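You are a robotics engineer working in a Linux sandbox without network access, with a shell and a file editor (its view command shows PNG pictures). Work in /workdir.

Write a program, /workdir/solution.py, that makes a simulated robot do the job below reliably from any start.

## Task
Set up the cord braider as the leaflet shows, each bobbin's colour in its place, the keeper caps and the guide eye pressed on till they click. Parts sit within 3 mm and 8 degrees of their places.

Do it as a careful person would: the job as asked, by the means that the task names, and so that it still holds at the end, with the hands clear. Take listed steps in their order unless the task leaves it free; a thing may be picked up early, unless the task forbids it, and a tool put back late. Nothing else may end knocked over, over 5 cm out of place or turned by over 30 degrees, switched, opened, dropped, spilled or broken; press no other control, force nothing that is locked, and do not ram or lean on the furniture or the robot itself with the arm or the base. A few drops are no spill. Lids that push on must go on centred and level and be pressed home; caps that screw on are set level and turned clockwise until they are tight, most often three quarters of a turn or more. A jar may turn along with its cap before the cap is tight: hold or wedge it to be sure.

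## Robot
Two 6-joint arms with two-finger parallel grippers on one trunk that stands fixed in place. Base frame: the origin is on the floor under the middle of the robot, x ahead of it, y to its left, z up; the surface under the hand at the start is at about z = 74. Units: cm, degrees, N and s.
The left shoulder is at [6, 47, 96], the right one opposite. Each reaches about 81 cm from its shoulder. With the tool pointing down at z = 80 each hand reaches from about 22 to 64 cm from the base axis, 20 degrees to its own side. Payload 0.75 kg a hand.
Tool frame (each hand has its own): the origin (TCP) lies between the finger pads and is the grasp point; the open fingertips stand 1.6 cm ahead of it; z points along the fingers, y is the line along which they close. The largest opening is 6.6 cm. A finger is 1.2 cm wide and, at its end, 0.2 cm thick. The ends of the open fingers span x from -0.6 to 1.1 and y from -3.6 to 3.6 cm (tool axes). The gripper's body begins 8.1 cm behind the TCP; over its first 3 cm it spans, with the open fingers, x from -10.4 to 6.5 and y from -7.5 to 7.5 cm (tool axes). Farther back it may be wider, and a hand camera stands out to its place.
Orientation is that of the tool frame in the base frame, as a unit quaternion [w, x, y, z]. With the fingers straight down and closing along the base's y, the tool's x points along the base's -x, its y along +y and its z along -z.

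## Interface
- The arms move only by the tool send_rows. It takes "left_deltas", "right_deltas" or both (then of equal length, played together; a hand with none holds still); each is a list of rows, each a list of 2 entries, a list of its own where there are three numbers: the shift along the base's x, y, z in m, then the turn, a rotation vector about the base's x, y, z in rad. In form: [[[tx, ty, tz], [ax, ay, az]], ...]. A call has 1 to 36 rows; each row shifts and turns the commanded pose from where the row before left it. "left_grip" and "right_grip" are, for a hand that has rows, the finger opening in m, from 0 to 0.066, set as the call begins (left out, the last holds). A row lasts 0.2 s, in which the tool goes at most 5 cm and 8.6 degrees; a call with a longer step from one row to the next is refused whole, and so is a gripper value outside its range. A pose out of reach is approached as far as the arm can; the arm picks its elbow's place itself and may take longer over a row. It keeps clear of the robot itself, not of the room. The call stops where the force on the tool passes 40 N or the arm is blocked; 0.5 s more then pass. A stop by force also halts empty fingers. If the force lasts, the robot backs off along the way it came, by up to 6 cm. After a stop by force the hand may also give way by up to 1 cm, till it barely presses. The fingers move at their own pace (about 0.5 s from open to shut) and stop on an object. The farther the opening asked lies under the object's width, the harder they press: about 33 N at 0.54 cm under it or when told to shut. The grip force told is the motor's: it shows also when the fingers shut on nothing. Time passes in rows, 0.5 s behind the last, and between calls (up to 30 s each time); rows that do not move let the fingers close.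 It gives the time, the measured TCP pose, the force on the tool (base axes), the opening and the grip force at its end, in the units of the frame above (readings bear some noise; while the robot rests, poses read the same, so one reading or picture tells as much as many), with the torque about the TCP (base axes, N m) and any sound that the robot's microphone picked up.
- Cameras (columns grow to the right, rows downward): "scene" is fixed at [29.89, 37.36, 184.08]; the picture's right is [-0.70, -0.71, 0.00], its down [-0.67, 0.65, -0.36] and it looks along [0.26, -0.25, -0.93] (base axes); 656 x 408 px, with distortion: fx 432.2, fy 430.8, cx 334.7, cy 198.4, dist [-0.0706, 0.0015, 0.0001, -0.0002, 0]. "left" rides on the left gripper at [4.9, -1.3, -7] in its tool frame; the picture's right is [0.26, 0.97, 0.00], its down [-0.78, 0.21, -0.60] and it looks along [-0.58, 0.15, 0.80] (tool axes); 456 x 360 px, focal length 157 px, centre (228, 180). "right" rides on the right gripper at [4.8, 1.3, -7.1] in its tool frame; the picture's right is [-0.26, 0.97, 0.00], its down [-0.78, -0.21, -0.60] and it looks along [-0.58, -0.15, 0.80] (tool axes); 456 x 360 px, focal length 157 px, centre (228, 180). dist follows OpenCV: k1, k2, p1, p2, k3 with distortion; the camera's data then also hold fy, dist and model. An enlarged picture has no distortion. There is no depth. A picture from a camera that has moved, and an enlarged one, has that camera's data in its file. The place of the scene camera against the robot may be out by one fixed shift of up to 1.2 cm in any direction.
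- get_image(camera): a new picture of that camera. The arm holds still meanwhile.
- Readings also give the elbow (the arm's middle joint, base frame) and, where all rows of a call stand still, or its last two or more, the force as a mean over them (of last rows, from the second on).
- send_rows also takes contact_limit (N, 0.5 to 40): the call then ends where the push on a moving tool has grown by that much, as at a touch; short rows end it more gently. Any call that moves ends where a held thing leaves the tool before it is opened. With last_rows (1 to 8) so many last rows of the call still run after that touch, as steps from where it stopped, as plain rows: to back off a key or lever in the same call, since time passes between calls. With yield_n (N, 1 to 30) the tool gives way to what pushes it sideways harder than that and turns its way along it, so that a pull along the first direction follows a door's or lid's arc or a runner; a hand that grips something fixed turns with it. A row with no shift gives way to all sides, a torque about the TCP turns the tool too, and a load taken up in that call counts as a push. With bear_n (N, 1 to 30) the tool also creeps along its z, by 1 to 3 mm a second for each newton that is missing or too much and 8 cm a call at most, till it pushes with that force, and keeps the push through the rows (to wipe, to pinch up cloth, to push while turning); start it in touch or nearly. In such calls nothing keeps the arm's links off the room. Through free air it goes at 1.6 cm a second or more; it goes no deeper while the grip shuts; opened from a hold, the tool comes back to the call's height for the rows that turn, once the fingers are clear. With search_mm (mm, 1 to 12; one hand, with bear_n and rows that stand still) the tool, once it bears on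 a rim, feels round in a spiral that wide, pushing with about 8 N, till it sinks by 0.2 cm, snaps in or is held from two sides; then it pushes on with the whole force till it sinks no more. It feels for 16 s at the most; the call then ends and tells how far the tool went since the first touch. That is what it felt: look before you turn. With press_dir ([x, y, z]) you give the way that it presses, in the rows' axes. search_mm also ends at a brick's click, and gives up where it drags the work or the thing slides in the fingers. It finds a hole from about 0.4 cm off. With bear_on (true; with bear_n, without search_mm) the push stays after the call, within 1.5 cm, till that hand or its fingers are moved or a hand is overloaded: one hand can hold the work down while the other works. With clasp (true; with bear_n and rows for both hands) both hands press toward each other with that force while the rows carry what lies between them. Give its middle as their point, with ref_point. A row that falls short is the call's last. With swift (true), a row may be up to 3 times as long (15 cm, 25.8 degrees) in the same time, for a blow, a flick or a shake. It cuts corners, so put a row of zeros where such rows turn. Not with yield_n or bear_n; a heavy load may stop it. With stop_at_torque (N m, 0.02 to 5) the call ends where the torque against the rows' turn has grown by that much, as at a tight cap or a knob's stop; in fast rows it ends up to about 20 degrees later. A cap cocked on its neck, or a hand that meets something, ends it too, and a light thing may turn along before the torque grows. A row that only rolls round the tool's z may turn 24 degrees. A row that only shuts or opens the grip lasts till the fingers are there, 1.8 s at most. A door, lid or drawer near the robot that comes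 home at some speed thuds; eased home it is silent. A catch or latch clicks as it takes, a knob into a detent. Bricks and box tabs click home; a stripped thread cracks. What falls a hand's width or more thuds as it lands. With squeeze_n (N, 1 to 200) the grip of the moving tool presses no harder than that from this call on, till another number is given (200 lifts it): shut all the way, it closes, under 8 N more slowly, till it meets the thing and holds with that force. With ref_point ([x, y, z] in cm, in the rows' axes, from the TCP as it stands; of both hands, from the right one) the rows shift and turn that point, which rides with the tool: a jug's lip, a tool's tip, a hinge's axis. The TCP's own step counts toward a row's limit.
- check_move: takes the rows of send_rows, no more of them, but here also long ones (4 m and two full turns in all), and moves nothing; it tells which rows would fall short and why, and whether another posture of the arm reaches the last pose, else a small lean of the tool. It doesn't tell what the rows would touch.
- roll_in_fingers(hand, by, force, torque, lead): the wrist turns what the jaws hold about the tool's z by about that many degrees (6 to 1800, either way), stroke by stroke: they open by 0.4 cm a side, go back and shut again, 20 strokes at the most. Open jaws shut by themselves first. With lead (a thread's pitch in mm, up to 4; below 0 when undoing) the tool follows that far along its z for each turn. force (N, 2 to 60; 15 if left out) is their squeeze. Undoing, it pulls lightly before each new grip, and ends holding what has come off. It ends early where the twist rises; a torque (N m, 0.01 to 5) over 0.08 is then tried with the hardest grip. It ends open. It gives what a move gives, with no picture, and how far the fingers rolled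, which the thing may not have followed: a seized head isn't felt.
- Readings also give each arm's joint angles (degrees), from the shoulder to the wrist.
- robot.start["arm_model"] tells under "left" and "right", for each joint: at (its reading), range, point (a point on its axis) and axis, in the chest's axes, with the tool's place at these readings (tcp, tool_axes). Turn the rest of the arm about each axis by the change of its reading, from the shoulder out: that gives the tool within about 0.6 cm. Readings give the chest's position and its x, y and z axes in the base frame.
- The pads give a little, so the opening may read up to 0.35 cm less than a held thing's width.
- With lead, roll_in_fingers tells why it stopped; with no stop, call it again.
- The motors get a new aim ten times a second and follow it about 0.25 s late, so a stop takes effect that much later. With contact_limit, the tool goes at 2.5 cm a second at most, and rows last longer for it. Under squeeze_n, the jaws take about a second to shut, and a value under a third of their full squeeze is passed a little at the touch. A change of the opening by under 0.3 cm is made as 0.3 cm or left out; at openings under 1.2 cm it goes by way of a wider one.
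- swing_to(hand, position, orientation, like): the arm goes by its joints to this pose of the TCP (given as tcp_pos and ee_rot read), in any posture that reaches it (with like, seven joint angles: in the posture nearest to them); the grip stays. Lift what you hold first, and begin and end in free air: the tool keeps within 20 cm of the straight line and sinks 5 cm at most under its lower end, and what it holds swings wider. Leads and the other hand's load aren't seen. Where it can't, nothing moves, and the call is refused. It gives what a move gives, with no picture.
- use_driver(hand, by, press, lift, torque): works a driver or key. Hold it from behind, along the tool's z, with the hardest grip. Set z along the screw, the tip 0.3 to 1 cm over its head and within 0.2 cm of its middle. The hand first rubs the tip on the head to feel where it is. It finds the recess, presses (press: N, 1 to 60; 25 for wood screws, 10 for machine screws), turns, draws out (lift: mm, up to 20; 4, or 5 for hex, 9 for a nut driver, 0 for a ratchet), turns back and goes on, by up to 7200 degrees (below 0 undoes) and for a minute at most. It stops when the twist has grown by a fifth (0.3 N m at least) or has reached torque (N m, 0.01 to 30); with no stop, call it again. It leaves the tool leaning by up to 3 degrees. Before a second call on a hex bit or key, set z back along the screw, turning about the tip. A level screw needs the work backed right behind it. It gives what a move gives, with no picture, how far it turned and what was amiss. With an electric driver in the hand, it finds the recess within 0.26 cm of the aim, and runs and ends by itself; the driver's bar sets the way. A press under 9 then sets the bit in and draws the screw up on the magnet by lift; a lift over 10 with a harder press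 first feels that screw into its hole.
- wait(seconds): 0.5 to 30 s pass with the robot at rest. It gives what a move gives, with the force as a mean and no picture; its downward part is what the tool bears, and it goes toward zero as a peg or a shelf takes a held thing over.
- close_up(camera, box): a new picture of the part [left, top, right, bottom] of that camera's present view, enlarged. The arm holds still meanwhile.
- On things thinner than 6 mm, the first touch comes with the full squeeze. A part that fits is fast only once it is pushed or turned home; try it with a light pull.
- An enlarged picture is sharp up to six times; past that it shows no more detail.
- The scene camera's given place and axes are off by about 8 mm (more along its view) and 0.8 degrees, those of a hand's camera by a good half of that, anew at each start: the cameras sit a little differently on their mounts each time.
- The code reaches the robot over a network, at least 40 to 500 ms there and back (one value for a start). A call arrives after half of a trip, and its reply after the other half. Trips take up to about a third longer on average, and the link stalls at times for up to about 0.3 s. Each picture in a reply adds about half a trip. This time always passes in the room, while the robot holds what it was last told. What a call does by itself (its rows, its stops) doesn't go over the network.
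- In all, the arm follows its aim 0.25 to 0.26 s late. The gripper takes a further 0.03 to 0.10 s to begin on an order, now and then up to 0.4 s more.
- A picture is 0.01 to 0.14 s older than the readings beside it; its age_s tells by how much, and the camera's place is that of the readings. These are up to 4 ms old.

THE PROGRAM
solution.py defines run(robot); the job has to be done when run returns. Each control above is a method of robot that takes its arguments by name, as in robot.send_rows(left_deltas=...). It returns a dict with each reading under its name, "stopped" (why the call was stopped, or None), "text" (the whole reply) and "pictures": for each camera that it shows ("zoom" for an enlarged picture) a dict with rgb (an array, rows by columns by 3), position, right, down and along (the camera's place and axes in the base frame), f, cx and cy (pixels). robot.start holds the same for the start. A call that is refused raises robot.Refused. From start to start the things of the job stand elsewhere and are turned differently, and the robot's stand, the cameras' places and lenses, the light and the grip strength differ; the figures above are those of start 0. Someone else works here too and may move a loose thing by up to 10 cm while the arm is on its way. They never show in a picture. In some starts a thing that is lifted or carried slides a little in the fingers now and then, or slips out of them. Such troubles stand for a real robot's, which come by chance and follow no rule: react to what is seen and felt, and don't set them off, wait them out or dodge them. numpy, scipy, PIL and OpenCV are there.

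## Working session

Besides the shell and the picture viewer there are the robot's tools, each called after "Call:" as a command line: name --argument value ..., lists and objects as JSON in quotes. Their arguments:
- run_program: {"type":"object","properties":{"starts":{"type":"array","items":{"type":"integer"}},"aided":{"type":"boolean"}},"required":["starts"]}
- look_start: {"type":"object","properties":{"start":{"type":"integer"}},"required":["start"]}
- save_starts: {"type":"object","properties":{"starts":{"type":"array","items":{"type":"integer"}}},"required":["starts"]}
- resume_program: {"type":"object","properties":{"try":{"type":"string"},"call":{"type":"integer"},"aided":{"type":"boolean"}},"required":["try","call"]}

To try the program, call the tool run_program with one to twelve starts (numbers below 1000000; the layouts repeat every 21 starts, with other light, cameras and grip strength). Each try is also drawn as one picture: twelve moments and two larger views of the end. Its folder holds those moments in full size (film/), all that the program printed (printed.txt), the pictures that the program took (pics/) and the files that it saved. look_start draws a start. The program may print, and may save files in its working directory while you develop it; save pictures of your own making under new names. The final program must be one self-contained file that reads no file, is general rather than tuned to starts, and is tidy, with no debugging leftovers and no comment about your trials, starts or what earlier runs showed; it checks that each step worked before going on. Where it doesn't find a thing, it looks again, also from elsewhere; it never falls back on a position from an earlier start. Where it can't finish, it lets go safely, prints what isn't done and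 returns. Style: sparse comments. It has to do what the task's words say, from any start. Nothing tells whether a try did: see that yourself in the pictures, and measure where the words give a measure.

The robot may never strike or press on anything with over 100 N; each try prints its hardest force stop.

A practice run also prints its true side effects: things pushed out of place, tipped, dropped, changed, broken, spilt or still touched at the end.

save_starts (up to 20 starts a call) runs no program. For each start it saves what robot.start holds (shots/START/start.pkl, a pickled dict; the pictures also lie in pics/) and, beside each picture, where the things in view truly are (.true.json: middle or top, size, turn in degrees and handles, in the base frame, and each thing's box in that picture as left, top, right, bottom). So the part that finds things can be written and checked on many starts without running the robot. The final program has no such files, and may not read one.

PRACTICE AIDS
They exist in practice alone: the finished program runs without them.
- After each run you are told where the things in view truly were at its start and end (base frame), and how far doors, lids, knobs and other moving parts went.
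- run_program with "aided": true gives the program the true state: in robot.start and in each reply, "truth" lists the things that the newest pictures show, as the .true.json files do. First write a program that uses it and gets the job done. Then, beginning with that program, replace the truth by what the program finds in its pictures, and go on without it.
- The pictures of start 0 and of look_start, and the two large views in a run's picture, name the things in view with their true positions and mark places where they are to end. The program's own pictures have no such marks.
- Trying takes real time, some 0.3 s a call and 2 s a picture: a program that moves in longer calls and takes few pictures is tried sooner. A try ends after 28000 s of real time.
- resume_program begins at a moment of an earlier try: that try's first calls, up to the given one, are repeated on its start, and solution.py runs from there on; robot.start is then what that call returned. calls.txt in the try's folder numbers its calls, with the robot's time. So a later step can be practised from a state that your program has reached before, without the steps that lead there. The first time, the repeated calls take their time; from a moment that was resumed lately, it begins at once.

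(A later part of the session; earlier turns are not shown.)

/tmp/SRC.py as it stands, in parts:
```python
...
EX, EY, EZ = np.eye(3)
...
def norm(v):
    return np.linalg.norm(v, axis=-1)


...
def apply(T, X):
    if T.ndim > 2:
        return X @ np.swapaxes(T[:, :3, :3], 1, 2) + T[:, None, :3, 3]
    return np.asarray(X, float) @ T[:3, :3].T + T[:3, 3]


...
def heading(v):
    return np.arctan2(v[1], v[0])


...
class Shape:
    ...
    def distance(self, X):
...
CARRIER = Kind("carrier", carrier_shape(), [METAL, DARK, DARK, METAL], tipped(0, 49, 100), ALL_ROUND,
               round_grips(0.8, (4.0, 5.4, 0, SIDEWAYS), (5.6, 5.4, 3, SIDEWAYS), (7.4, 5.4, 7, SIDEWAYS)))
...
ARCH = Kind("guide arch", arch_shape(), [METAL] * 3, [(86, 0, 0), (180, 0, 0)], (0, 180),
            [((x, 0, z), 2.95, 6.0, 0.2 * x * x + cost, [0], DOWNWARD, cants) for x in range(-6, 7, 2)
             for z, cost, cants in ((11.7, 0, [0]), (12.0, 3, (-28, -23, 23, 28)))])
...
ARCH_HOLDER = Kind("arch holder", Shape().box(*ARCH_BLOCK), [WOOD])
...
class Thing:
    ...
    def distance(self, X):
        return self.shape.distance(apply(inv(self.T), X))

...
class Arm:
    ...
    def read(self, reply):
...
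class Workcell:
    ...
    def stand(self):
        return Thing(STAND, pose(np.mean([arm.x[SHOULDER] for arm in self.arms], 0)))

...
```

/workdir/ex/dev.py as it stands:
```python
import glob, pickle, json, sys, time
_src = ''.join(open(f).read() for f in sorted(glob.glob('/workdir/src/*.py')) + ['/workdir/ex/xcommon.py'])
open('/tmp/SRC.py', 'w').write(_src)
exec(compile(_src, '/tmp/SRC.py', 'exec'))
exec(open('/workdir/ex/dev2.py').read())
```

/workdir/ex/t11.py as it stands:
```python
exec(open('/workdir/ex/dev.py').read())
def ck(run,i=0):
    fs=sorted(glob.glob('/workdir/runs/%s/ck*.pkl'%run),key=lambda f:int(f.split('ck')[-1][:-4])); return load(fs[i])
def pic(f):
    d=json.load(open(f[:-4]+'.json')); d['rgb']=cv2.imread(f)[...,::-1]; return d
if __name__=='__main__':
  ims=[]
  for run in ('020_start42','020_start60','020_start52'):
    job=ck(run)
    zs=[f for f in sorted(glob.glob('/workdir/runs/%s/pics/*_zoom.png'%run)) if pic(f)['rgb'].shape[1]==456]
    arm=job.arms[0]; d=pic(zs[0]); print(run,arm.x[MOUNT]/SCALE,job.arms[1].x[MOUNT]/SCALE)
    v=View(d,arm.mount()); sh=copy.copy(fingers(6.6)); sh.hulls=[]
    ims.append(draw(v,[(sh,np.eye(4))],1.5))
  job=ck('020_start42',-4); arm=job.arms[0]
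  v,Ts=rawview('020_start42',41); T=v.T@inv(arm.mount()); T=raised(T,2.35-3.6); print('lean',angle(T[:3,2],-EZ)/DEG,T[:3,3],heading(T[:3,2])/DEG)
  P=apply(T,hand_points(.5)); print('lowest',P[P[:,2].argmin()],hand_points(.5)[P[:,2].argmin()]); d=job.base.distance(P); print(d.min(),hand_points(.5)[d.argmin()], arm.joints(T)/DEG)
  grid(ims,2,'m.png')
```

Call:
run_program --starts '[241,242,243,244,245,246,247,254,255,261]'

```text
start 241: the program ran to its end; ended at 1239 s after 521 calls; force stops 0; side effects: none; picture: runs/039_start241/film.png
truly, at the start (base frame, cm): bobbin carrier middle [34.8, 28.1, 75.2], turned 4.0 degrees; red cord bobbin middle [36.4, -37.2, 76.6], turned -102.0 degrees; bobbin carrier middle [62.3, 30.9, 78.7], turned 90.0 degrees; gold cord bobbin middle [64.1, -20.9, 76.6], turned -133.0 degrees; bobbin carrier middle [29.5, -4.6, 78.7], turned 156.0 degrees; red cord bobbin middle [32.7, -23.9, 76.6], turned 149.0 degrees; bobbin carrier middle [47.3, 8.3, 78.7], turned 131.0 degrees; blue cord bobbin middle [62.8, -55.2, 76.6], turned 57.0 degrees; guide arch middle [60.4, 13.0, 81.4], turned -75.0 degrees; hand crank middle [63.5, -42.0, 78.5], turned -71.0 degrees; keeper cap middle [36.8, -49.6, 74.7], turned -65.0 degrees; keeper cap middle [32.0, -50.0, 74.7], turned 146.0 degrees; keeper cap middle [48.6, -39.4, 74.7], turned 58.0 degrees; keeper cap middle [50.7, -34.6, 74.7], turned -82.0 degrees; ceramic guide eye middle [48.3, -29.8, 75.2], turned 178.0 degrees; carrier holder middle [35.9, 15.3, 75.1], turned -89.0 degrees
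truly, at the end (base frame, cm): bobbin carrier middle [44.5, -12.4, 81.8], turned -122.0 degrees; red cord bobbin middle [44.5, -3.6, 82.8], turned -103.0 degrees; bobbin carrier middle [53.3, -3.6, 81.8], turned 87.0 degrees; gold cord bobbin middle [44.5, -12.4, 82.8], turned -143.0 degrees; bobbin carrier middle [53.3, -12.4, 81.8], turned 88.0 degrees; red cord bobbin middle [53.2, -12.4, 82.8], turned 117.0 degrees; bobbin carrier middle [44.5, -3.6, 81.8], turned 161.0 degrees; blue cord bobbin middle [53.2, -3.6, 82.8], turned 86.0 degrees; guide arch middle [48.9, -8.0, 85.5], turned -90.0 degrees; hand crank middle [46.5, -24.4, 80.4], turned 180.0 degrees; keeper cap middle [44.5, -3.6, 86.2], turned 34.0 degrees; keeper cap middle [44.5, -12.4, 86.2], turned -85.0 degrees; keeper cap middle [53.3, -12.4, 86.2], turned 87.0 degrees; keeper cap middle [53.3, -3.6, 86.2], turned -103.0 degrees; ceramic guide eye middle [48.9, -8.0, 92.4], turned 44.0 degrees
The braider is set up.

start 242: the program ran to its end; ended at 1264 s after 581 calls; force stops 0; side effects: none; picture: runs/039_start242/film.png
truly, at the start (base frame, cm): bobbin carrier middle [29.4, 11.5, 78.7], turned -66.0 degrees; red cord bobbin middle [23.9, -34.2, 76.6], turned -71.0 degrees; bobbin carrier middle [60.5, 5.5, 78.7], turned -121.0 degrees; gold cord bobbin middle [64.4, -11.2, 76.6], turned 154.0 degrees; bobbin carrier middle [61.4, 11.5, 78.7], turned -96.0 degrees; red cord bobbin middle [33.7, -37.4, 76.6], turned 92.0 degrees; bobbin carrier middle [61.0, 17.2, 78.7], turned -15.0 degrees; blue cord bobbin middle [44.0, -48.4, 76.6], turned -141.0 degrees; guide arch middle [60.8, 33.2, 81.4], turned -96.0 degrees; hand crank middle [54.9, -28.5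, 78.5], turned -91.0 degrees; keeper cap middle [67.0, -25.4, 74.7], turned 161.0 degrees; keeper cap middle [35.1, -31.1, 74.7], turned -58.0 degrees; keeper cap middle [55.5, -38.8, 74.7], turned 157.0 degrees; keeper cap middle [27.0, -12.2, 74.7], turned -115.0 degrees; ceramic guide eye middle [36.7, -23.0, 74.9], turned -162.0 degrees; carrier holder middle [45.2, 29.0, 75.1], turned -90.0 degrees
truly, at the end (base frame, cm): bobbin carrier middle [53.3, 6.4, 81.8], turned -27.0 degrees; red cord bobbin middle [53.3, -2.4, 82.8], turned -152.0 degrees; bobbin carrier middle [53.3, -2.4, 81.8], turned -170.0 degrees; gold cord bobbin middle [44.4, -2.4, 82.8], turned 161.0 degrees; bobbin carrier middle [44.5, -2.4, 81.8], turned -117.0 degrees; red cord bobbin middle [44.5, 6.4, 82.8], turned 33.0 degrees; bobbin carrier middle [44.5, 6.5, 81.8], turned -135.0 degrees; blue cord bobbin middle [53.3, 6.4, 82.8], turned -2.0 degrees; guide arch middle [48.9, 2.0, 85.5], turned -90.0 degrees; hand crank middle [46.5, -14.3, 80.4], turned -180.0 degrees; keeper cap middle [44.5, 6.5, 86.2], turned -155.0 degrees; keeper cap middle [44.5, -2.4, 86.2], turned -2.0 degrees; keeper cap middle [53.3, -2.4, 86.2], turned 156.0 degrees; keeper cap middle [53.3, 6.4, 86.2], turned -66.0 degrees; ceramic guide eye middle [48.9, 2.0, 92.4], turned -31.0 degrees
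Setback: the guide eye cannot be brought to its place as it is held.
The braider is set up.

start 243: the program ran to its end; ended at 1545 s after 650 calls; force stops 0; side effects: none; picture: runs/039_start243/film.png
truly, at the start (base frame, cm): bobbin carrier middle [30.5, 26.2, 78.7], turned -84.0 degrees; red cord bobbin middle [38.9, -3.4, 76.6], turned 21.0 degrees; bobbin carrier middle [47.7, 34.6, 78.7], turned 103.0 degrees; gold cord bobbin middle [60.4, 14.8, 76.6], turned -62.0 degrees; bobbin carrier middle [55.8, 53.5, 77.4], turned 161.0 degrees; red cord bobbin middle [34.1, 3.6, 76.6], turned 124.0 degrees; bobbin carrier middle [33.6, 36.9, 78.7], turned -52.0 degrees; blue cord bobbin middle [62.2, 5.1, 76.6], turned 177.0 degrees; guide arch middle [62.0, 44.2, 81.4], turned -76.0 degrees; hand crank middle [58.1, -12.3, 78.5], turned -105.0 degrees; keeper cap middle [53.2, -26.1, 74.7], turned -48.0 degrees; keeper cap middle [49.0, -2.5, 74.7], turned -62.0 degrees; keeper cap middle [41.9, -17.7, 74.7], turned -44.0 degrees; keeper cap middle [22.6, -6.0, 74.7], turned 7.0 degrees; ceramic guide eye middle [44.7, -16.8, 74.9], turned -127.0 degrees; crank holder middle [58.3, -11.3, 75.8], turned -105.0 degrees
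truly, at the end (base frame, cm): bobbin carrier middle [53.3, 26.4, 81.8], turned -56.0 degrees; red cord bobbin middle [44.5, 26.3, 82.8], turned -3.0 degrees; bobbin carrier middle [53.3, 17.6, 81.8], turned -155.0 degrees; gold cord bobbin middle [44.5, 17.6, 82.8], turned -81.0 degrees; bobbin carrier middle [44.5, 17.6, 81.8], turned -160.0 degrees; red cord bobbin middle [53.3, 17.6, 82.8], turned 145.0 degrees; bobbin carrier middle [44.5, 26.4, 81.8], turned -152.0 degrees; blue cord bobbin middle [53.4, 26.4, 82.8], turned 137.0 degrees; guide arch middle [48.9, 22.0, 85.5], turned -90.0 degrees; hand crank middle [46.5, 5.6, 80.4], turned -180.0 degrees; keeper cap middle [44.5, 17.6, 86.2], turned -4.0 degrees; keeper cap middle [53.3, 26.4, 86.2], turned -14.0 degrees; keeper cap middle [44.5, 26.4, 86.2], turned 70.0 degrees; keeper cap middle [53.3, 17.6, 86.2], turned 178.0 degrees; ceramic guide eye middle [48.9, 22.0, 92.4], turned -126.0 degrees; carrier holder middle [45.6, 51.4, 75.1], turned -87.0 degrees
Setback: the crank cannot be brought to its place as it is held.
The braider is set up.

start 244: the program ran to its end; ended at 1282 s after 606 calls; force stops 0; side effects: none; picture: runs/039_start244/film.png
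truly, at the start (base frame, cm): bobbin carrier middle [29.3, 6.3, 78.7], turned 4.0 degrees; red cord bobbin middle [66.4, -36.1, 76.6], turned 178.0 degrees; bobbin carrier middle [65.6, 12.4, 78.7], turned -119.0 degrees; gold cord bobbin middle [50.5, -29.6, 76.6], turned -66.0 degrees; bobbin carrier middle [27.5, 17.7, 78.7], turned 95.0 degrees; red cord bobbin middle [30.1, -38.3, 76.6], turned 148.0 degrees; bobbin carrier middle [55.2, 38.4, 78.7], turned -18.0 degrees; blue cord bobbin middle [48.8, -44.4, 76.6], turned 113.0 degrees; guide arch middle [63.6, 32.9, 81.4], turned -78.0 degrees; hand crank middle [57.7, -31.3, 78.5], turned -90.0 degrees; keeper cap middle [31.1, -13.2, 74.7], turned -101.0 degrees; keeper cap middle [33.9, -22.5, 74.7], turned -57.0 degrees; keeper cap middle [29.9, -26.9, 74.7], turned 83.0 degrees; keeper cap middle [29.2, -31.2, 74.7], turned 12.0 degrees; ceramic guide eye middle [34.9, -29.5, 74.9], turned -31.0 degrees; crank holder middle [57.7, -30.2, 75.8], turned -90.0 degrees
truly, at the end (base frame, cm): bobbin carrier middle [44.5, -2.4, 81.8], turned -16.0 degrees; red cord bobbin middle [44.5, 6.4, 82.8], turned -151.0 degrees; bobbin carrier middle [53.3, -2.4, 81.8], turned -161.0 degrees; gold cord bobbin middle [44.6, -2.3, 82.8], turned 14.0 degrees; bobbin carrier middle [44.5, 6.4, 81.8], turned 59.0 degrees; red cord bobbin middle [53.3, -2.4, 82.8], turned -125.0 degrees; bobbin carrier middle [53.3, 6.5, 81.8], turned -80.0 degrees; blue cord bobbin middle [53.3, 6.5, 82.8], turned -87.0 degrees; guide arch middle [48.9, 2.1, 85.5], turned -90.0 degrees; hand crank middle [46.5, -14.4, 80.4], turned -180.0 degrees; keeper cap middle [53.3, 6.5, 86.2], turned -56.0 degrees; keeper cap middle [53.3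, -2.4, 86.2], turned -7.0 degrees; keeper cap middle [44.5, -2.4, 86.2], turned 60.0 degrees; keeper cap middle [44.5, 6.4, 86.2], turned -44.0 degrees; ceramic guide eye middle [48.9, 2.1, 92.4], turned -90.0 degrees
Setback: the keeper cap is not where it was.
The braider is set up.

start 245: the program ran to its end; ended at 1335 s after 598 calls; force stops 0; side effects: none; picture: runs/039_start245/film.png
truly, at the start (base frame, cm): bobbin carrier middle [34.2, 30.0, 78.7], turned -134.0 degrees; red cord bobbin middle [64.5, -4.7, 76.6], turned 94.0 degrees; bobbin carrier middle [65.3, 8.6, 78.7], turned -23.0 degrees; gold cord bobbin middle [69.1, -32.8, 76.6], turned 152.0 degrees; bobbin carrier middle [35.6, 12.6, 78.7], turned 122.0 degrees; red cord bobbin middle [38.8, -27.7, 76.6], turned -35.0 degrees; bobbin carrier middle [28.4, 42.4, 78.7], turned -45.0 degrees; blue cord bobbin middle [46.6, -48.1, 76.6], turned 7.0 degrees; guide arch middle [58.9, 29.6, 81.4], turned -73.0 degrees; hand crank middle [54.7, -28.2, 78.5], turned -78.0 degrees; keeper cap middle [50.1, -43.2, 74.7], turned 177.0 degrees; keeper cap middle [47.2, -54.3, 74.7], turned -32.0 degrees; keeper cap middle [36.8, -17.0, 74.7], turned 46.0 degrees; keeper cap middle [64.2, -16.0, 74.7], turned 54.0 degrees; ceramic guide eye middle [43.5, -13.1, 75.9], turned -7.0 degrees; crank holder middle [54.5, -27.2, 75.8], turned -78.0 degrees
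truly, at the end (base frame, cm): bobbin carrier middle [53.3, 6.5, 81.8], turned -88.0 degrees; red cord bobbin middle [44.5, 6.4, 82.8], turned 53.0 degrees; bobbin carrier middle [53.3, -2.4, 81.8], turned -73.0 degrees; gold cord bobbin middle [44.5, -2.4, 82.8], turned -178.0 degrees; bobbin carrier middle [44.5, -2.4, 81.8], turned 88.0 degrees; red cord bobbin middle [53.4, -2.4, 82.8], turned -87.0 degrees; bobbin carrier middle [44.5, 6.4, 81.8], turned -114.0 degrees; blue cord bobbin middle [53.3, 6.4, 82.8], turned 57.0 degrees; guide arch middle [48.9, 2.0, 85.5], turned -90.0 degrees; hand crank middle [46.5, -14.4, 80.4], turned -180.0 degrees; keeper cap middle [44.5, 6.4, 86.2], turned 176.0 degrees; keeper cap middle [44.5, -2.4, 86.2], turned 48.0 degrees; keeper cap middle [53.3, -2.4, 86.2], turned -5.0 degrees; keeper cap middle [53.3, 6.5, 86.2], turned 98.0 degrees; ceramic guide eye middle [48.9, 2.0, 92.4], turned 32.0 degrees
Setback: the guide arch slipped out of the fingers.
The braider is set up.

start 246: the program ran to its end; ended at 1483 s after 697 calls; force stops 0; side effects: none; picture: runs/039_start246/film.png
truly, at the start (base frame, cm): bobbin carrier middle [62.9, 14.7, 78.7], turned 149.0 degrees; red cord bobbin middle [62.7, -9.8, 76.6], turned 74.0 degrees; bobbin carrier middle [71.6, 39.8, 78.7], turned -168.0 degrees; gold cord bobbin middle [32.8, -41.6, 76.6], turned -91.0 degrees; bobbin carrier middle [33.5, 26.9, 78.7], turned -55.0 degrees; red cord bobbin middle [37.0, 0.9, 76.6], turned 83.0 degrees; bobbin carrier middle [40.8, 47.1, 78.7], turned -95.0 degrees; blue cord bobbin middle [50.4, -20.0, 76.6], turned 155.0 degrees; guide arch middle [58.9, 36.9, 81.4], turned -87.0 degrees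; hand crank middle [63.0, -23.9, 78.5], turned -89.0 degrees; keeper cap middle [51.2, -28.7, 74.7], turned -111.0 degrees; keeper cap middle [45.2, -31.9, 74.7], turned 60.0 degrees; keeper cap middle [39.7, -24.2, 74.7], turned 78.0 degrees; keeper cap middle [46.2, -44.2, 74.7], turned -117.0 degrees; ceramic guide eye middle [42.3, -17.3, 74.9], turned -159.0 degrees; carrier holder middle [45.2, 34.0, 75.1], turned -90.0 degrees
truly, at the end (base frame, cm): bobbin carrier middle [53.3, 2.6, 81.8], turned 118.0 degrees; red cord bobbin middle [53.4, 2.7, 82.8], turned 54.0 degrees; bobbin carrier middle [53.3, 11.4, 81.8], turned 153.0 degrees; gold cord bobbin middle [44.4, 2.5, 82.8], turned -112.0 degrees; bobbin carrier middle [44.5, 2.6, 81.8], turned -90.0 degrees; red cord bobbin middle [44.5, 11.3, 82.8], turned 36.0 degrees; bobbin carrier middle [44.5, 11.4, 81.8], turned -53.0 degrees; blue cord bobbin middle [53.3, 11.4, 82.8], turned -94.0 degrees; guide arch middle [48.9, 7.0, 85.5], turned -90.0 degrees; hand crank middle [46.5, -9.4, 80.4], turned 180.0 degrees; keeper cap middle [53.3, 2.6, 86.2], turned -144.0 degrees; keeper cap middle [44.5, 11.4, 86.2], turned -179.0 degrees; keeper cap middle [53.3, 11.4, 86.2], turned 119.0 degrees; keeper cap middle [44.5, 2.6, 86.2], turned -112.0 degrees; ceramic guide eye middle [48.9, 7.0, 92.4], turned -69.0 degrees
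The braider is set up.

start 247: the program ran to its end; ended at 1572 s after 613 calls; force stops 0; side effects: none; picture: runs/039_start247/film.png
truly, at the start (base frame, cm): bobbin carrier middle [34.9, 30.3, 78.7], turned -66.0 degrees; red cord bobbin middle [37.7, -20.6, 76.6], turned 129.0 degrees; bobbin carrier middle [39.1, 19.3, 78.7], turned 172.0 degrees; gold cord bobbin middle [33.1, -5.1, 76.6], turned -79.0 degrees; bobbin carrier middle [57.2, 14.4, 78.7], turned -1.0 degrees; red cord bobbin middle [63.3, -8.7, 76.6], turned -72.0 degrees; bobbin carrier middle [58.5, 4.0, 78.7], turned 48.0 degrees; blue cord bobbin middle [34.6, -27.2, 76.6], turned -102.0 degrees; guide arch middle [60.7, 30.2, 81.4], turned -97.0 degrees; hand crank middle [59.1, -35.8, 78.5], turned -77.0 degrees; keeper cap middle [46.5, -36.7, 74.7], turned 110.0 degrees; keeper cap middle [63.6, -17.2, 74.7], turned -140.0 degrees; keeper cap middle [40.5, -36.0, 74.7], turned -53.0 degrees; keeper cap middle [58.8, -23.3, 74.7], turned 178.0 degrees; ceramic guide eye middle [32.7, -12.1, 74.9], turned 86.0 degrees; carrier holder middle [45.2, 29.0, 75.1], turned -90.0 degrees
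truly, at the end (base frame, cm): bobbin carrier middle [44.5, 6.4, 81.8], turned -68.0 degrees; red cord bobbin middle [53.3, -2.4, 82.8], turned 80.0 degrees; bobbin carrier middle [53.3, -2.4, 81.8], turned -110.0 degrees; gold cord bobbin middle [44.5, -2.4, 82.8], turned -49.0 degrees; bobbin carrier middle [53.3, 6.4, 81.8], turned -114.0 degrees; red cord bobbin middle [44.5, 6.3, 82.8], turned -53.0 degrees; bobbin carrier middle [44.5, -2.4, 81.8], turned -52.0 degrees; blue cord bobbin middle [53.3, 6.5, 82.8], turned -160.0 degrees; guide arch middle [48.9, 2.0, 85.5], turned -90.0 degrees; hand crank middle [46.5, -14.4, 80.4], turned -180.0 degrees; keeper cap middle [44.5, 6.4, 86.2], turned 100.0 degrees; keeper cap middle [53.3, 6.4, 86.2], turned -79.0 degrees; keeper cap middle [44.5, -2.4, 86.2], turned -62.0 degrees; keeper cap middle [53.3, -2.4, 86.2], turned 168.0 degrees; ceramic guide eye middle [48.9, 2.0, 92.4], turned 82.0 degrees
Setback: the carrier cannot be brought to its place as it is held.
The braider is set up.

start 254: the program ran to its end; ended at 1198 s after 524 calls; force stops 0; side effects: none; picture: runs/039_start254/film.png
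truly, at the start (base frame, cm): bobbin carrier middle [38.6, 13.4, 78.7], turned -134.0 degrees; red cord bobbin middle [31.3, -27.7, 76.6], turned 133.0 degrees; bobbin carrier middle [63.2, 0.2, 78.7], turned 110.0 degrees; gold cord bobbin middle [38.4, -38.0, 76.6], turned -170.0 degrees; bobbin carrier middle [34.7, -6.4, 78.7], turned 122.0 degrees; red cord bobbin middle [41.6, -27.3, 76.6], turned -151.0 degrees; bobbin carrier middle [38.4, 36.7, 78.7], turned -58.0 degrees; blue cord bobbin middle [37.8, -49.0, 76.6], turned 159.0 degrees; guide arch middle [61.6, 27.2, 81.4], turned -108.0 degrees; hand crank middle [56.9, -35.2, 78.5], turned -94.0 degrees; keeper cap middle [66.1, -18.5, 74.7], turned -92.0 degrees; keeper cap middle [47.8, -37.8, 74.7], turned -84.0 degrees; keeper cap middle [61.7, -23.4, 74.7], turned -67.0 degrees; ceramic guide eye middle [62.9, -10.1, 74.9], turned -155.0 degrees; carrier holder middle [45.2, 24.0, 75.1], turned -90.0 degrees; crank holder middle [57.0, -34.2, 75.8], turned -94.0 degrees
truly, at the end (base frame, cm): bobbin carrier middle [53.3, 1.4, 81.8], turned -99.0 degrees; red cord bobbin middle [44.5, 1.4, 82.8], turned 94.0 degrees; bobbin carrier middle [53.3, -7.4, 81.8], turned 82.0 degrees; gold cord bobbin middle [44.5, -7.4, 82.8], turned -170.0 degrees; bobbin carrier middle [44.5, -7.4, 81.8], turned 139.0 degrees; red cord bobbin middle [53.3, -7.4, 82.8], turned 172.0 degrees; bobbin carrier middle [44.5, 1.4, 81.8], turned -96.0 degrees; blue cord bobbin middle [53.3, 1.4, 82.8], turned 128.0 degrees; guide arch middle [48.9, -3.0, 85.5], turned -90.0 degrees; hand crank middle [46.5, -19.4, 80.4], turned 180.0 degrees; keeper cap middle [53.3, 1.4, 86.2], turned -95.0 degrees; keeper cap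 middle [53.3, -7.4, 86.2], turned 69.0 degrees; keeper cap middle [44.5, -7.4, 86.2], turned -34.0 degrees; keeper cap middle [44.5, 1.4, 86.2], turned -76.0 degrees; ceramic guide eye middle [48.9, -3.0, 92.4], turned -133.0 degrees
The braider is set up.

start 255: the program ran to its end; ended at 1433 s after 608 calls; force stops 0; side effects: none; picture: runs/039_start255/film.png
truly, at the start (base frame, cm): bobbin carrier middle [64.2, 16.6, 78.7], turned -153.0 degrees; red cord bobbin middle [22.1, -24.9, 76.6], turned 52.0 degrees; bobbin carrier middle [29.2, 40.8, 78.7], turned 100.0 degrees; gold cord bobbin middle [67.9, -38.6, 76.6], turned -144.0 degrees; bobbin carrier middle [68.6, 25.4, 78.7], turned -52.0 degrees; red cord bobbin middle [39.7, -46.5, 76.6], turned -3.0 degrees; bobbin carrier middle [46.2, 18.3, 78.7], turned -89.0 degrees; blue cord bobbin middle [27.4, -14.3, 76.6], turned 130.0 degrees; guide arch middle [58.5, 31.8, 81.4], turned -92.0 degrees; hand crank middle [55.2, -35.2, 78.5], turned -97.0 degrees; keeper cap middle [61.6, 2.0, 74.7], turned 94.0 degrees; keeper cap middle [45.6, -20.3, 74.7], turned 22.0 degrees; keeper cap middle [44.1, -25.4, 74.7], turned -4.0 degrees; keeper cap middle [65.0, -10.9, 74.7], turned 46.0 degrees; ceramic guide eye middle [32.2, -1.9, 74.9], turned -27.0 degrees
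truly, at the end (base frame, cm): bobbin carrier middle [44.5, -2.4, 81.8], turned 170.0 degrees; red cord bobbin middle [53.3, -2.4, 82.8], turned -68.0 degrees; gold cord bobbin middle [44.5, -2.5, 82.8], turned -115.0 degrees; bobbin carrier middle [44.5, 6.4, 81.8], turned -31.0 degrees; red cord bobbin middle [44.5, 6.3, 82.8], turned -25.0 degrees; bobbin carrier middle [53.3, 6.4, 81.8], turned -71.0 degrees; blue cord bobbin middle [53.2, 6.3, 82.8], turned 165.0 degrees; guide arch middle [48.9, 2.0, 85.5], turned -90.0 degrees; hand crank middle [46.5, -14.4, 80.4], turned 180.0 degrees; keeper cap middle [53.3, 6.4, 86.2], turned 3.0 degrees; keeper cap middle [53.3, -2.4, 86.2], turned -10.0 degrees; keeper cap middle [44.5, -2.4, 86.2], turned -24.0 degrees; keeper cap middle [44.5, 6.4, 86.2], turned 64.0 degrees; ceramic guide eye middle [48.9, 2.0, 92.4], turned 1.0 degrees
The braider is set up.

start 261: the program ran to its end; ended at 1389 s after 606 calls; force stops 0; side effects: none; picture: runs/039_start261/film.png
truly, at the start (base frame, cm): bobbin carrier middle [25.8, 46.0, 78.7], turned 70.0 degrees; red cord bobbin middle [40.4, -39.5, 76.6], turned -92.0 degrees; bobbin carrier middle [26.8, 21.1, 78.7], turned -159.0 degrees; gold cord bobbin middle [60.5, 14.4, 76.6], turned -48.0 degrees; bobbin carrier middle [47.5, 50.3, 75.2], turned -11.0 degrees; red cord bobbin middle [31.8, 5.5, 76.6], turned 97.0 degrees; bobbin carrier middle [34.3, 15.9, 78.7], turned -49.0 degrees; blue cord bobbin middle [33.4, -8.3, 76.6], turned 13.0 degrees; guide arch middle [58.5, 36.1, 81.4], turned -103.0 degrees; hand crank middle [58.1, -20.0, 78.5], turned -103.0 degrees; keeper cap middle [38.5, -34.0, 74.7], turned 117.0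 degrees; keeper cap middle [61.0, -32.7, 74.7], turned -121.0 degrees; keeper cap middle [30.6, -17.0, 74.7], turned 32.0 degrees; keeper cap middle [47.7, -36.0, 74.7], turned -107.0 degrees; ceramic guide eye middle [52.4, -2.5, 75.9], turned 62.0 degrees; carrier holder middle [43.4, 37.6, 75.1], turned -94.0 degrees
truly, at the end (base frame, cm): bobbin carrier middle [53.3, 16.5, 81.8], turned 38.0 degrees; red cord bobbin middle [53.2, 7.7, 82.8], turned 37.0 degrees; bobbin carrier middle [44.5, 7.6, 81.8], turned 162.0 degrees; gold cord bobbin middle [44.5, 7.5, 82.8], turned -128.0 degrees; bobbin carrier middle [53.3, 7.6, 81.8], turned -20.0 degrees; red cord bobbin middle [44.5, 16.5, 82.8], turned 127.0 degrees; bobbin carrier middle [44.5, 16.4, 81.8], turned 32.0 degrees; blue cord bobbin middle [53.3, 16.5, 82.8], turned 93.0 degrees; guide arch middle [48.9, 12.0, 85.5], turned 90.0 degrees; hand crank middle [46.5, -4.4, 80.4], turned -180.0 degrees; keeper cap middle [44.5, 16.4, 86.2], turned -73.0 degrees; keeper cap middle [44.5, 7.6, 86.2], turned -100.0 degrees; keeper cap middle [53.3, 16.5, 86.2], turned 62.0 degrees; keeper cap middle [53.3, 7.6, 86.2], turned 42.0 degrees; ceramic guide eye middle [48.9, 12.0, 92.4], turned -124.0 degrees; carrier holder middle [43.4, 37.6, 75.1], turned -94.0 degrees
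The braider is set up.
```

```bash
cd /workdir; cp solution.py ex/debug_039.py; for s in 242 243 247 244; do echo == $s; grep -v '^    go\|^   creep\|^   enter\|^ base\|^   home\|^   relaxed\|^   press\|^CK' runs/039_start$s/notes.txt | grep -B7 -A7 TROUBLE | cut -c1-140; done; grep -c hidden runs/039*/notes.txt | tr '\n' ' '; grep -h 'twisted\|unblock' runs/039*/notes.txt
```

```text
== 242
right guide eye [ 36.46 -23.62  74.04] -> [48.63  1.41 91.6 ] lean 26 t 1054.6
 sight #85 0.78 273 own 1.00 [0.14 0.08 0.44 1.55 0.13 1.02]
 sight #86 0.66 264 own 1.00 [ 0.01  0.   -0.12  0.91  0.27  0.66]
 sight #87 0.66 262 own 1.00 [-0.03  0.01 -0.07  0.48  0.44  0.61]
 at grasp [ 0.08  0.09  0.01  0.05 -0.2  -0.32]
 gap 2.23 2.36
 held #88 0.80 212 [ 0.06 -0.05  0.35  1.36  6.86  0.66] gap 2.23
TROUBLE the guide eye cannot be brought to its place as it is held t 1093.8
 held #89 0.72 219 [ 0.02 -0.04  0.    1.07  0.65  0.4 ] gap 2.23
 sight #90 0.66 268 own 1.00 [ 0.11 -0.01  0.24  0.19 -0.97 -0.03]
cost 10.3
left guide eye [26.12 -6.   74.24] -> [48.63  1.41 91.6 ] lean 19 t 1126.2
 sight #91 0.94 286 own 0.91 [ 0.02  0.25 -0.07  0.83  0.54  0.39]
 sight #92 0.87 271 own 0.90 [ 0.02  0.01 -0.1   0.21 -0.06 -0.04]
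 sight #93 0.84 265 own 0.84 [-0.01 -0.01 -0.02  0.14  0.07  0.01]
== 243
right crank [ 59.02 -11.19  76.1 ] -> [49.08  4.46 77.95] lean 44 t 1386.3
 sight #102 0.84 330 own 0.91 [-0.02  0.27  0.01  0.93 -0.15 -0.14]
 sight #103 0.83 333 own 0.91 [ 0.04 -0.03  0.05 -0.62  0.28  0.02]
 sight #104 0.88 332 own 0.86 [-0.01 -0.02  0.   -0.49 -0.19  0.52]
 at grasp [-0.02  0.07 -0.08  0.14  0.02  0.01]
 gap 2.31 2.45
 held #105 0.81 318 [-0.01 -0.02 -0.02  0.91 -0.5  -0.22] gap 2.31
TROUBLE the crank cannot be brought to its place as it is held t 1426.7
 held #106 0.80 323 [ 0.03 -0.    0.11 -0.37  4.92  0.18] gap 2.31
 held #107 0.76 328 [-0.01 -0.    0.01 -0.13  0.11 -0.12] gap 2.31
 sight #108 0.87 340 own 0.93 [-0.04  0.05 -0.28  0.58  0.1   0.74]
cost 20.0
right crank [ 59.03 -10.98  76.16] -> [49.08  4.46 77.95] lean 48 t 1465.7
 sight #109 0.72 290 own 0.54 [ 0.04  0.17 -0.1   0.68 -0.36  0.56]
 sight #110 0.63 275 own 0.51 [-0.05  0.    0.01 -0.07  0.73 -0.1 ]
== 247
 sight #6 0.91 314 own 0.65 [ 0.06 -0.14  0.07 -0.31 -0.03 -0.03]
 sight #7 0.92 293 own 0.67 [-0.03  0.02 -0.07  0.17  0.14  0.01]
 sight #8 0.92 291 own 0.65 [-0.02  0.03 -0.03 -0.09 -0.06 -0.  ]
 at grasp [-0.04  0.12 -0.04  0.34  0.21  0.1 ]
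 gap 0.67 0.8
 draw out [ 1.73 -1.    0.  ] -0.4426793462898786 0.2140484804296925
 held #9 0.89 240 [ 1.14  0.06  0.66 -0.22 16.07 -0.35] gap 0.67
TROUBLE the carrier cannot be brought to its place as it is held t 272.1
 held #10 0.94 244 [-0.01 -0.03 -0.01  0.28 -0.13  0.08] gap 0.67
 sight #11 0.90 312 own 0.83 [-0.06  0.05 -0.1  -0.03  0.28  0.  ]
cost 10.2
left carrier [38.85 19.52 73.94] -> [53.18 -2.2  77.  ] lean 32 t 323.3
 sight #12 0.95 367 own 0.70 [0.09 0.06 0.09 0.1  0.17 0.01]
 sight #13 0.93 347 own 0.63 [-0.   -0.03 -0.02  0.06  0.06 -0.  ]
 sight #14 0.93 343 own 0.62 [ 0.01 -0.   -0.01 -0.02 -0.04 -0.01]
== 244
 held #69 0.91 160 [-0.04  0.    0.03  0.03 -0.09 -0.  ] gap 1.82
  TEXT ['heard: snap'] F [1.0, 0.5, 19.6] [1.5, -0.7, 0.6] call 422
cost 6.5
right keeper cap [ 29.11 -26.59  73.99] -> [43.75 -2.1  85.4 ] lean 9 t 962.1
 sight #70 0.93 196 own 1.00 [-0.02  0.16  0.08  0.47  0.09  0.14]
 sight #71 0.14 195 own 0.00 [ 0.11 -0.23 -0.04 -0.41  0.14 -0.07]
LOOK 1 missing ['keeper cap'] tipped [] t 983.2
TROUBLE the keeper cap is not where it was t 983.2
LOOK 2 missing [] tipped [] t 991.3
cost 6.4
right keeper cap [ 34.03 -23.72  73.99] -> [43.75 -2.1  85.4 ] lean 8 t 991.3
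 sight #72 0.96 195 own 1.00 [ 0.01  0.04 -0.01  0.54  0.15  0.1 ]
 sight #73 0.95 196 own 1.00 [ 0.    0.04 -0.   -0.09  0.19  0.03]
 sight #74 0.98 206 own 1.00 [-0.03  0.02 -0.01  0.07  0.06  0.03]
 at grasp [ 0.1  -0.07  0.04 -0.22 -0.33  0.2 ]
runs/039_start241/notes.txt:0 runs/039_start242/notes.txt:0 runs/039_start243/notes.txt:0 runs/039_start244/notes.txt:0 runs/039_start245/notes.txt:0 runs/039_start246/notes.txt:0 runs/039_start247/notes.txt:0 runs/039_start254/notes.txt:0 runs/039_start255/notes.txt:0 runs/039_start261/notes.txt:0  twisted 0.77 0.89 [-0.28 -0.14  0.1  -1.5   0.52  0.09]
 twisted 0.78 0.84 [-0.05  0.2  -0.15  0.47  0.18  0.09]
```

```bash
cd /workdir; grep -n '^CK\|^left\|^right' runs/039_start247/notes.txt | head -8; cat > /tmp/a.py <<'E'
__name__='x'; exec(open('/workdir/ex/t11.py').read())
job=ck('039_start247',1)
c=min((t for t in job.things if t.kind is CARRIER),key=lambda t:norm(t.T[:2,3]-[39,19.5]))
pts=apply(c.T,CARRIER.points); sw=np.vstack([pts+h*EZ for h in np.arange(1,5,.5)])
for t in job.things+[job.stand()]:
    if t is not c and t.distance(sw).min()<3: print(t.kind.name if t.kind else 'fixed',t.T[:3,3],np.degrees(heading(t.T[:3,0])),t.distance(sw).min(),t.distance(pts).min())
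print(c.T[:3,3], job.base.T[:3,3])
E
python /tmp/a.py; cat runs/02[5-8]*/notes.txt runs/03[089]*/notes.txt | grep -A1 'draw out' | cut -c1-100
```

```text
10:CK 34
12:left carrier [58.3   4.24 73.98] -> [44.38 -2.23 77.  ] lean 32 t 96.0
38:CK 68
40:left carrier [57.02 14.64 73.97] -> [53.18 -2.2  77.  ] lean 32 t 201.8
67:CK 107
69:left carrier [38.85 19.52 73.94] -> [53.18 -2.2  77.  ] lean 32 t 323.3
89:CK 133
91:left carrier [34.6  30.42 73.96] -> [44.34  6.57 77.  ] lean 4 t 403.6
carrier holder [44.92 29.18 73.91] 90.35176639794874 1.534777231338656 1.4756108088640727
[38.85 19.52 73.94] [48.76  2.18 78.6 ]
 draw out [1. 0. 0.] 0.026395548390564016 0.7
 held #9 0.83 257 [-0.01  0.03 -0.05 -0.5   0.36  0.14] gap 0.68
--
 draw out [0. 1. 0.] -0.6918212781617115 0.7
 held #15 0.82 286 [-0.01  0.04  0.02 -0.41 -0.32  0.01] gap 0.68
--
 draw out [1. 0. 0.] 0.43111476121443015 0.7
 held #98 0.64 216 [-0.03  0.02 -0.02  0.21 -1.21  0.09] gap 2.21
--
 draw out [1. 0. 0.] 0.139920599785713 0.7
 held #81 0.65 220 [-0.09  0.02  0.11 -0.1  -0.8   0.09] gap 2.24
--
 draw out [1. 0. 0.] -0.09220183520646685 0.7
 held #9 0.82 292 [-0.   -0.01  0.04  0.07 -0.1  -0.01] gap 0.7
--
 draw out [0.5  0.87 0.  ] -0.4947897119618716 0.7
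 held #9 0.78 259 [-0.03 -0.    0.04 -0.12 -0.21  0.  ] gap 0.68
--
 draw out [1. 0. 0.] -0.6089561686149949 0.7
 held #3 0.86 229 [-0.06  0.03 -0.   -0.14 -1.16  0.13] gap 0.68
--
 draw out [0.5  0.87 0.  ] -0.14375821601379357 0.7
 held #9 0.86 268 [ 0.08  0.01  0.04 -0.22  0.32  0.03] gap 0.68
--
 draw out [0.87 0.5  0.  ] 0.22941681494928545 0.7
 held #15 0.79 293 [-0.09  0.02  0.04 -0.64 -0.61  0.22] gap 0.69
--
 draw out [1. 0. 0.] -0.45116890601936177 0.7
 held #9 0.83 305 [ 0.01  0.03 -0.   -0.32  0.22  0.07] gap 0.67
--
 draw out [0. 1. 0.] -0.8943261215501082 0.7
 held #9 0.81 273 [-0.01 -0.    0.25 -0.09 -0.46 -0.03] gap 0.67
--
 draw out [1. 0. 0.] -1.0274307609829663 0.7
 held #3 0.91 203 [ 0.05  0.03  0.02 -0.3  -0.02 -0.2 ] gap 0.67
--
 draw out [ 1.73 -1.    0.  ] -0.4426793462898786 0.2140484804296925
 held #9 0.89 240 [ 1.14  0.06  0.66 -0.22 16.07 -0.35] gap 0.67
```

```bash
cd /workdir; sed -n 40,66p runs/039_start247/notes.txt | grep -v '^    go' | cut -c1-130; cat > /tmp/a.py <<'E'
__name__='x'; exec(open('/workdir/ex/t11.py').read())
job=ck('039_start247',1)
c=min((t for t in job.things if t.kind is CARRIER),key=lambda t:norm(t.T[:2,3]-[57,14.6]))
pts=apply(c.T,CARRIER.points); sw=np.vstack([pts+h*EZ for h in np.arange(1,5,.5)])
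for w in ([0,0,0],[0,1,0],[0,2,0],[1,0,0],[1.73,-1,0],[.87,.5,0]):
  print(w,[(t.kind.name if t.kind else 'fixed',round(float(t.distance(sw+w).min()),2)) for t in job.things+[job.stand()] if t is not c and t.distance(sw+w).min()<2])
print(c.T[:3,3], job.base.T[:3,3],[(t.kind.name,t.T[:3,3],np.degrees(heading(t.T[:3,0]))) for t in job.things if t.kind in (ARCH,ARCH_HOLDER)])
E
python /tmp/a.py
```

```text
left carrier [57.02 14.64 73.97] -> [53.18 -2.2  77.  ] lean 32 t 201.8
 sight #6 0.91 314 own 0.65 [ 0.06 -0.14  0.07 -0.31 -0.03 -0.03]
 sight #7 0.92 293 own 0.67 [-0.03  0.02 -0.07  0.17  0.14  0.01]
 sight #8 0.92 291 own 0.65 [-0.02  0.03 -0.03 -0.09 -0.06 -0.  ]
 at grasp [-0.04  0.12 -0.04  0.34  0.21  0.1 ]
 gap 0.67 0.8
 draw out [ 1.73 -1.    0.  ] -0.4426793462898786 0.2140484804296925
 held #9 0.89 240 [ 1.14  0.06  0.66 -0.22 16.07 -0.35] gap 0.67
TROUBLE the carrier cannot be brought to its place as it is held t 272.1
 base 0.95 653 [-0.02 -0.12  0.02  0.02 -0.16 -0.12]
 held #10 0.94 244 [-0.01 -0.03 -0.01  0.28 -0.13  0.08] gap 0.67
   creep [-0.17 -0.01  2.86] rot 0.3 aim [-0.19 -0.07 -0.69] F [ 4.13 -2.97 -0.57] gap 0.67
   creep [-0.   -0.09  2.88] rot 0.4 aim [ 0.07  0.1  -0.95] F [-3.15  2.45 -0.73] gap 0.67
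   creep [-0.   -0.11  2.48] rot 0.3 aim [-0.13  0.44 -1.66] F [ 0.87 -0.42  1.11] gap 0.67
   enter [-0.04  0.04  0.68] rot 0.2 aim [-0.15  0.33 -1.53] F [ 0.32 -0.15  0.95] gap 0.67
   home [ 0.02 -0.01 -0.06] rot 0.4 aim [-0.23  0.4  -1.89] F [-0.32  0.8   4.35] gap 0.67
   relaxed [-0.03  0.07 -0.02] rot 0.3 aim [-0.17  0.32 -1.23] F [-4.21  3.31  0.3 ] gap 0.67
 base 0.95 756 [-0.02 -0.05 -0.   -0.1   0.1  -0.01]
 sight #11 0.90 312 own 0.83 [-0.06  0.05 -0.1  -0.03  0.28  0.  ]
[0, 0, 0] [('fixed', 0.05), ('guide arch', 1.68), ('arch holder', -0.14)]
[0, 1, 0] [('fixed', 1.02), ('guide arch', 0.81), ('arch holder', -1.08)]
[0, 2, 0] [('fixed', 1.91), ('guide arch', 0.16), ('arch holder', -1.57)]
[1, 0, 0] [('fixed', 0.11), ('guide arch', 1.54), ('arch holder', -0.26)]
[1.73, -1, 0] [('fixed', 0.21), ('arch holder', 0.64)]
[0.87, 0.5, 0] [('fixed', 0.54), ('guide arch', 1.03), ('arch holder', -0.74)]
[57.02 14.64 73.97] [48.76  2.18 78.6 ] [('guide arch', array([59.91, 26.95, 74.61]), np.float64(-97.03448654943125)), ('arch holder', array([59.91, 26.95, 74.61]), np.float64(-97.03448654943125))]
```

```bash
cd /workdir; grep -v '^    go\|^   creep\|^   enter\|^ base\|^   home\|^   relaxed\|^   press\|^CK' runs/039_start245/notes.txt | grep -B4 -A16 TROUBLE | cut -c1-150; grep -h '^ legs' runs/039*/notes.txt | cut -c1-70 | head -30
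```

```text
 sight #82 0.83 160 own 0.87 [ 0.02 -0.02  0.01 -0.04 -0.01  0.11]
 at grasp [-0.03 -0.04 -0.09  0.03  0.09  0.08]
 gap 2.76 2.95
  TEXT ['stopped in row 12 (left hand): the held thing left the tool; the commanded pose is now the measured one'] F [0.7, 0.0, -2.4] [1.4, -0.3, 0.8]
TROUBLE the guide arch slipped out of the fingers t 1082.0
LOOK 1 missing [] tipped [] t 1089.2
cost 9.7
left guide arch [58.76 28.94 74.33] -> [49.28  1.24 78.7 ] lean 28 t 1089.2
 sight #83 0.99 277 own 0.96 [ 0.04 -0.19  0.4  -0.03 -0.   -0.36]
 sight #84 1.00 179 own 0.96 [-0.    0.01 -0.06 -0.02 -0.   -0.01]
 sight #85 1.00 171 own 0.96 [ 0.    0.01 -0.   -0.02 -0.   -0.09]
 at grasp [ 0.02 -0.01  0.1   0.16 -0.15  0.12]
 gap 2.76 2.95
 held #86 0.98 165 [ 0.22  0.04  0.01  0.02  0.86 -0.04] gap 2.76
 held #87 0.97 165 [ 0.02 -0.01  0.29 -0.03  0.53  0.06] gap 2.76
 legs #88 0.89 399 [-0.    0.11 -0.02  0.32 -0.28  0.03]
 twisted 0.78 0.84 [-0.05  0.2  -0.15  0.47  0.18  0.09]
 legs #89 0.78 386 [-0.11 -0.14 -0.37 -0.83  0.39  0.06]
 sight #90 0.96 209 own 1.00 [-0.1   0.05 -0.02 -0.02  0.   -0.05]
cost 13.5
right guide eye [ 43.75 -13.91  75.05] -> [49.28  1.24 91.6 ] lean 30 t 1164.8
 legs #75 0.85 412 [ 0.07 -0.04  0.   -0.5  -0.77  0.16]
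 legs #76 0.80 357 [-0.14  0.32 -0.03  1.28  0.83 -0.13]
 legs #80 0.86 390 [ 0.19  0.19 -0.    0.4  -0.9   0.26]
 legs #82 0.91 395 [ 0.06  0.16 -0.01  0.18 -0.15  0.11]
 legs #83 0.89 261 [-0.28 -0.14  0.1  -1.5   0.52  0.09]
 legs #86 0.89 409 [ 0.09  0.1  -0.    0.01 -0.3   0.03]
 legs #87 0.87 350 [-0.17 -0.09 -0.17 -0.02  0.27  0.02]
 legs #82 0.88 372 [ 0.11  0.18  0.08  0.73 -0.59  0.03]
 legs #83 0.88 325 [-0.01  0.12 -0.06  0.2   0.25  0.05]
 legs #88 0.89 399 [-0.    0.11 -0.02  0.32 -0.28  0.03]
 legs #89 0.78 386 [-0.11 -0.14 -0.37 -0.83  0.39  0.06]
 legs #93 0.84 303 [ 0.24  0.07  0.01 -0.05 -0.95  0.13]
 legs #95 0.87 197 [-0.03  0.11 -0.1  -0.12 -0.05 -0.02]
 legs #96 0.83 294 [-0.28  0.11 -0.12  0.72  0.77  0.03]
 legs #81 0.87 388 [-0.    0.12 -0.03  0.02  0.06  0.23]
 legs #82 0.91 335 [ 0.05  0.03 -0.06  0.3  -0.21 -0.16]
 legs #75 0.79 351 [ 0.3  -0.15 -0.04 -0.22 -1.39  0.03]
 legs #76 0.84 271 [ 0.   -0.14 -0.2  -0.89 -0.14 -0.45]
 legs #89 0.88 394 [ 0.2   0.23  0.04  0.44 -0.69  0.57]
 legs #90 0.91 277 [-0.07  0.12 -0.19  0.45  0.12  0.09]
 legs #92 0.89 443 [-0.1   0.07 -0.04  0.15  0.58 -0.12]
 legs #93 0.89 388 [-0.04  0.05 -0.07  0.35 -0.11  0.11]
```

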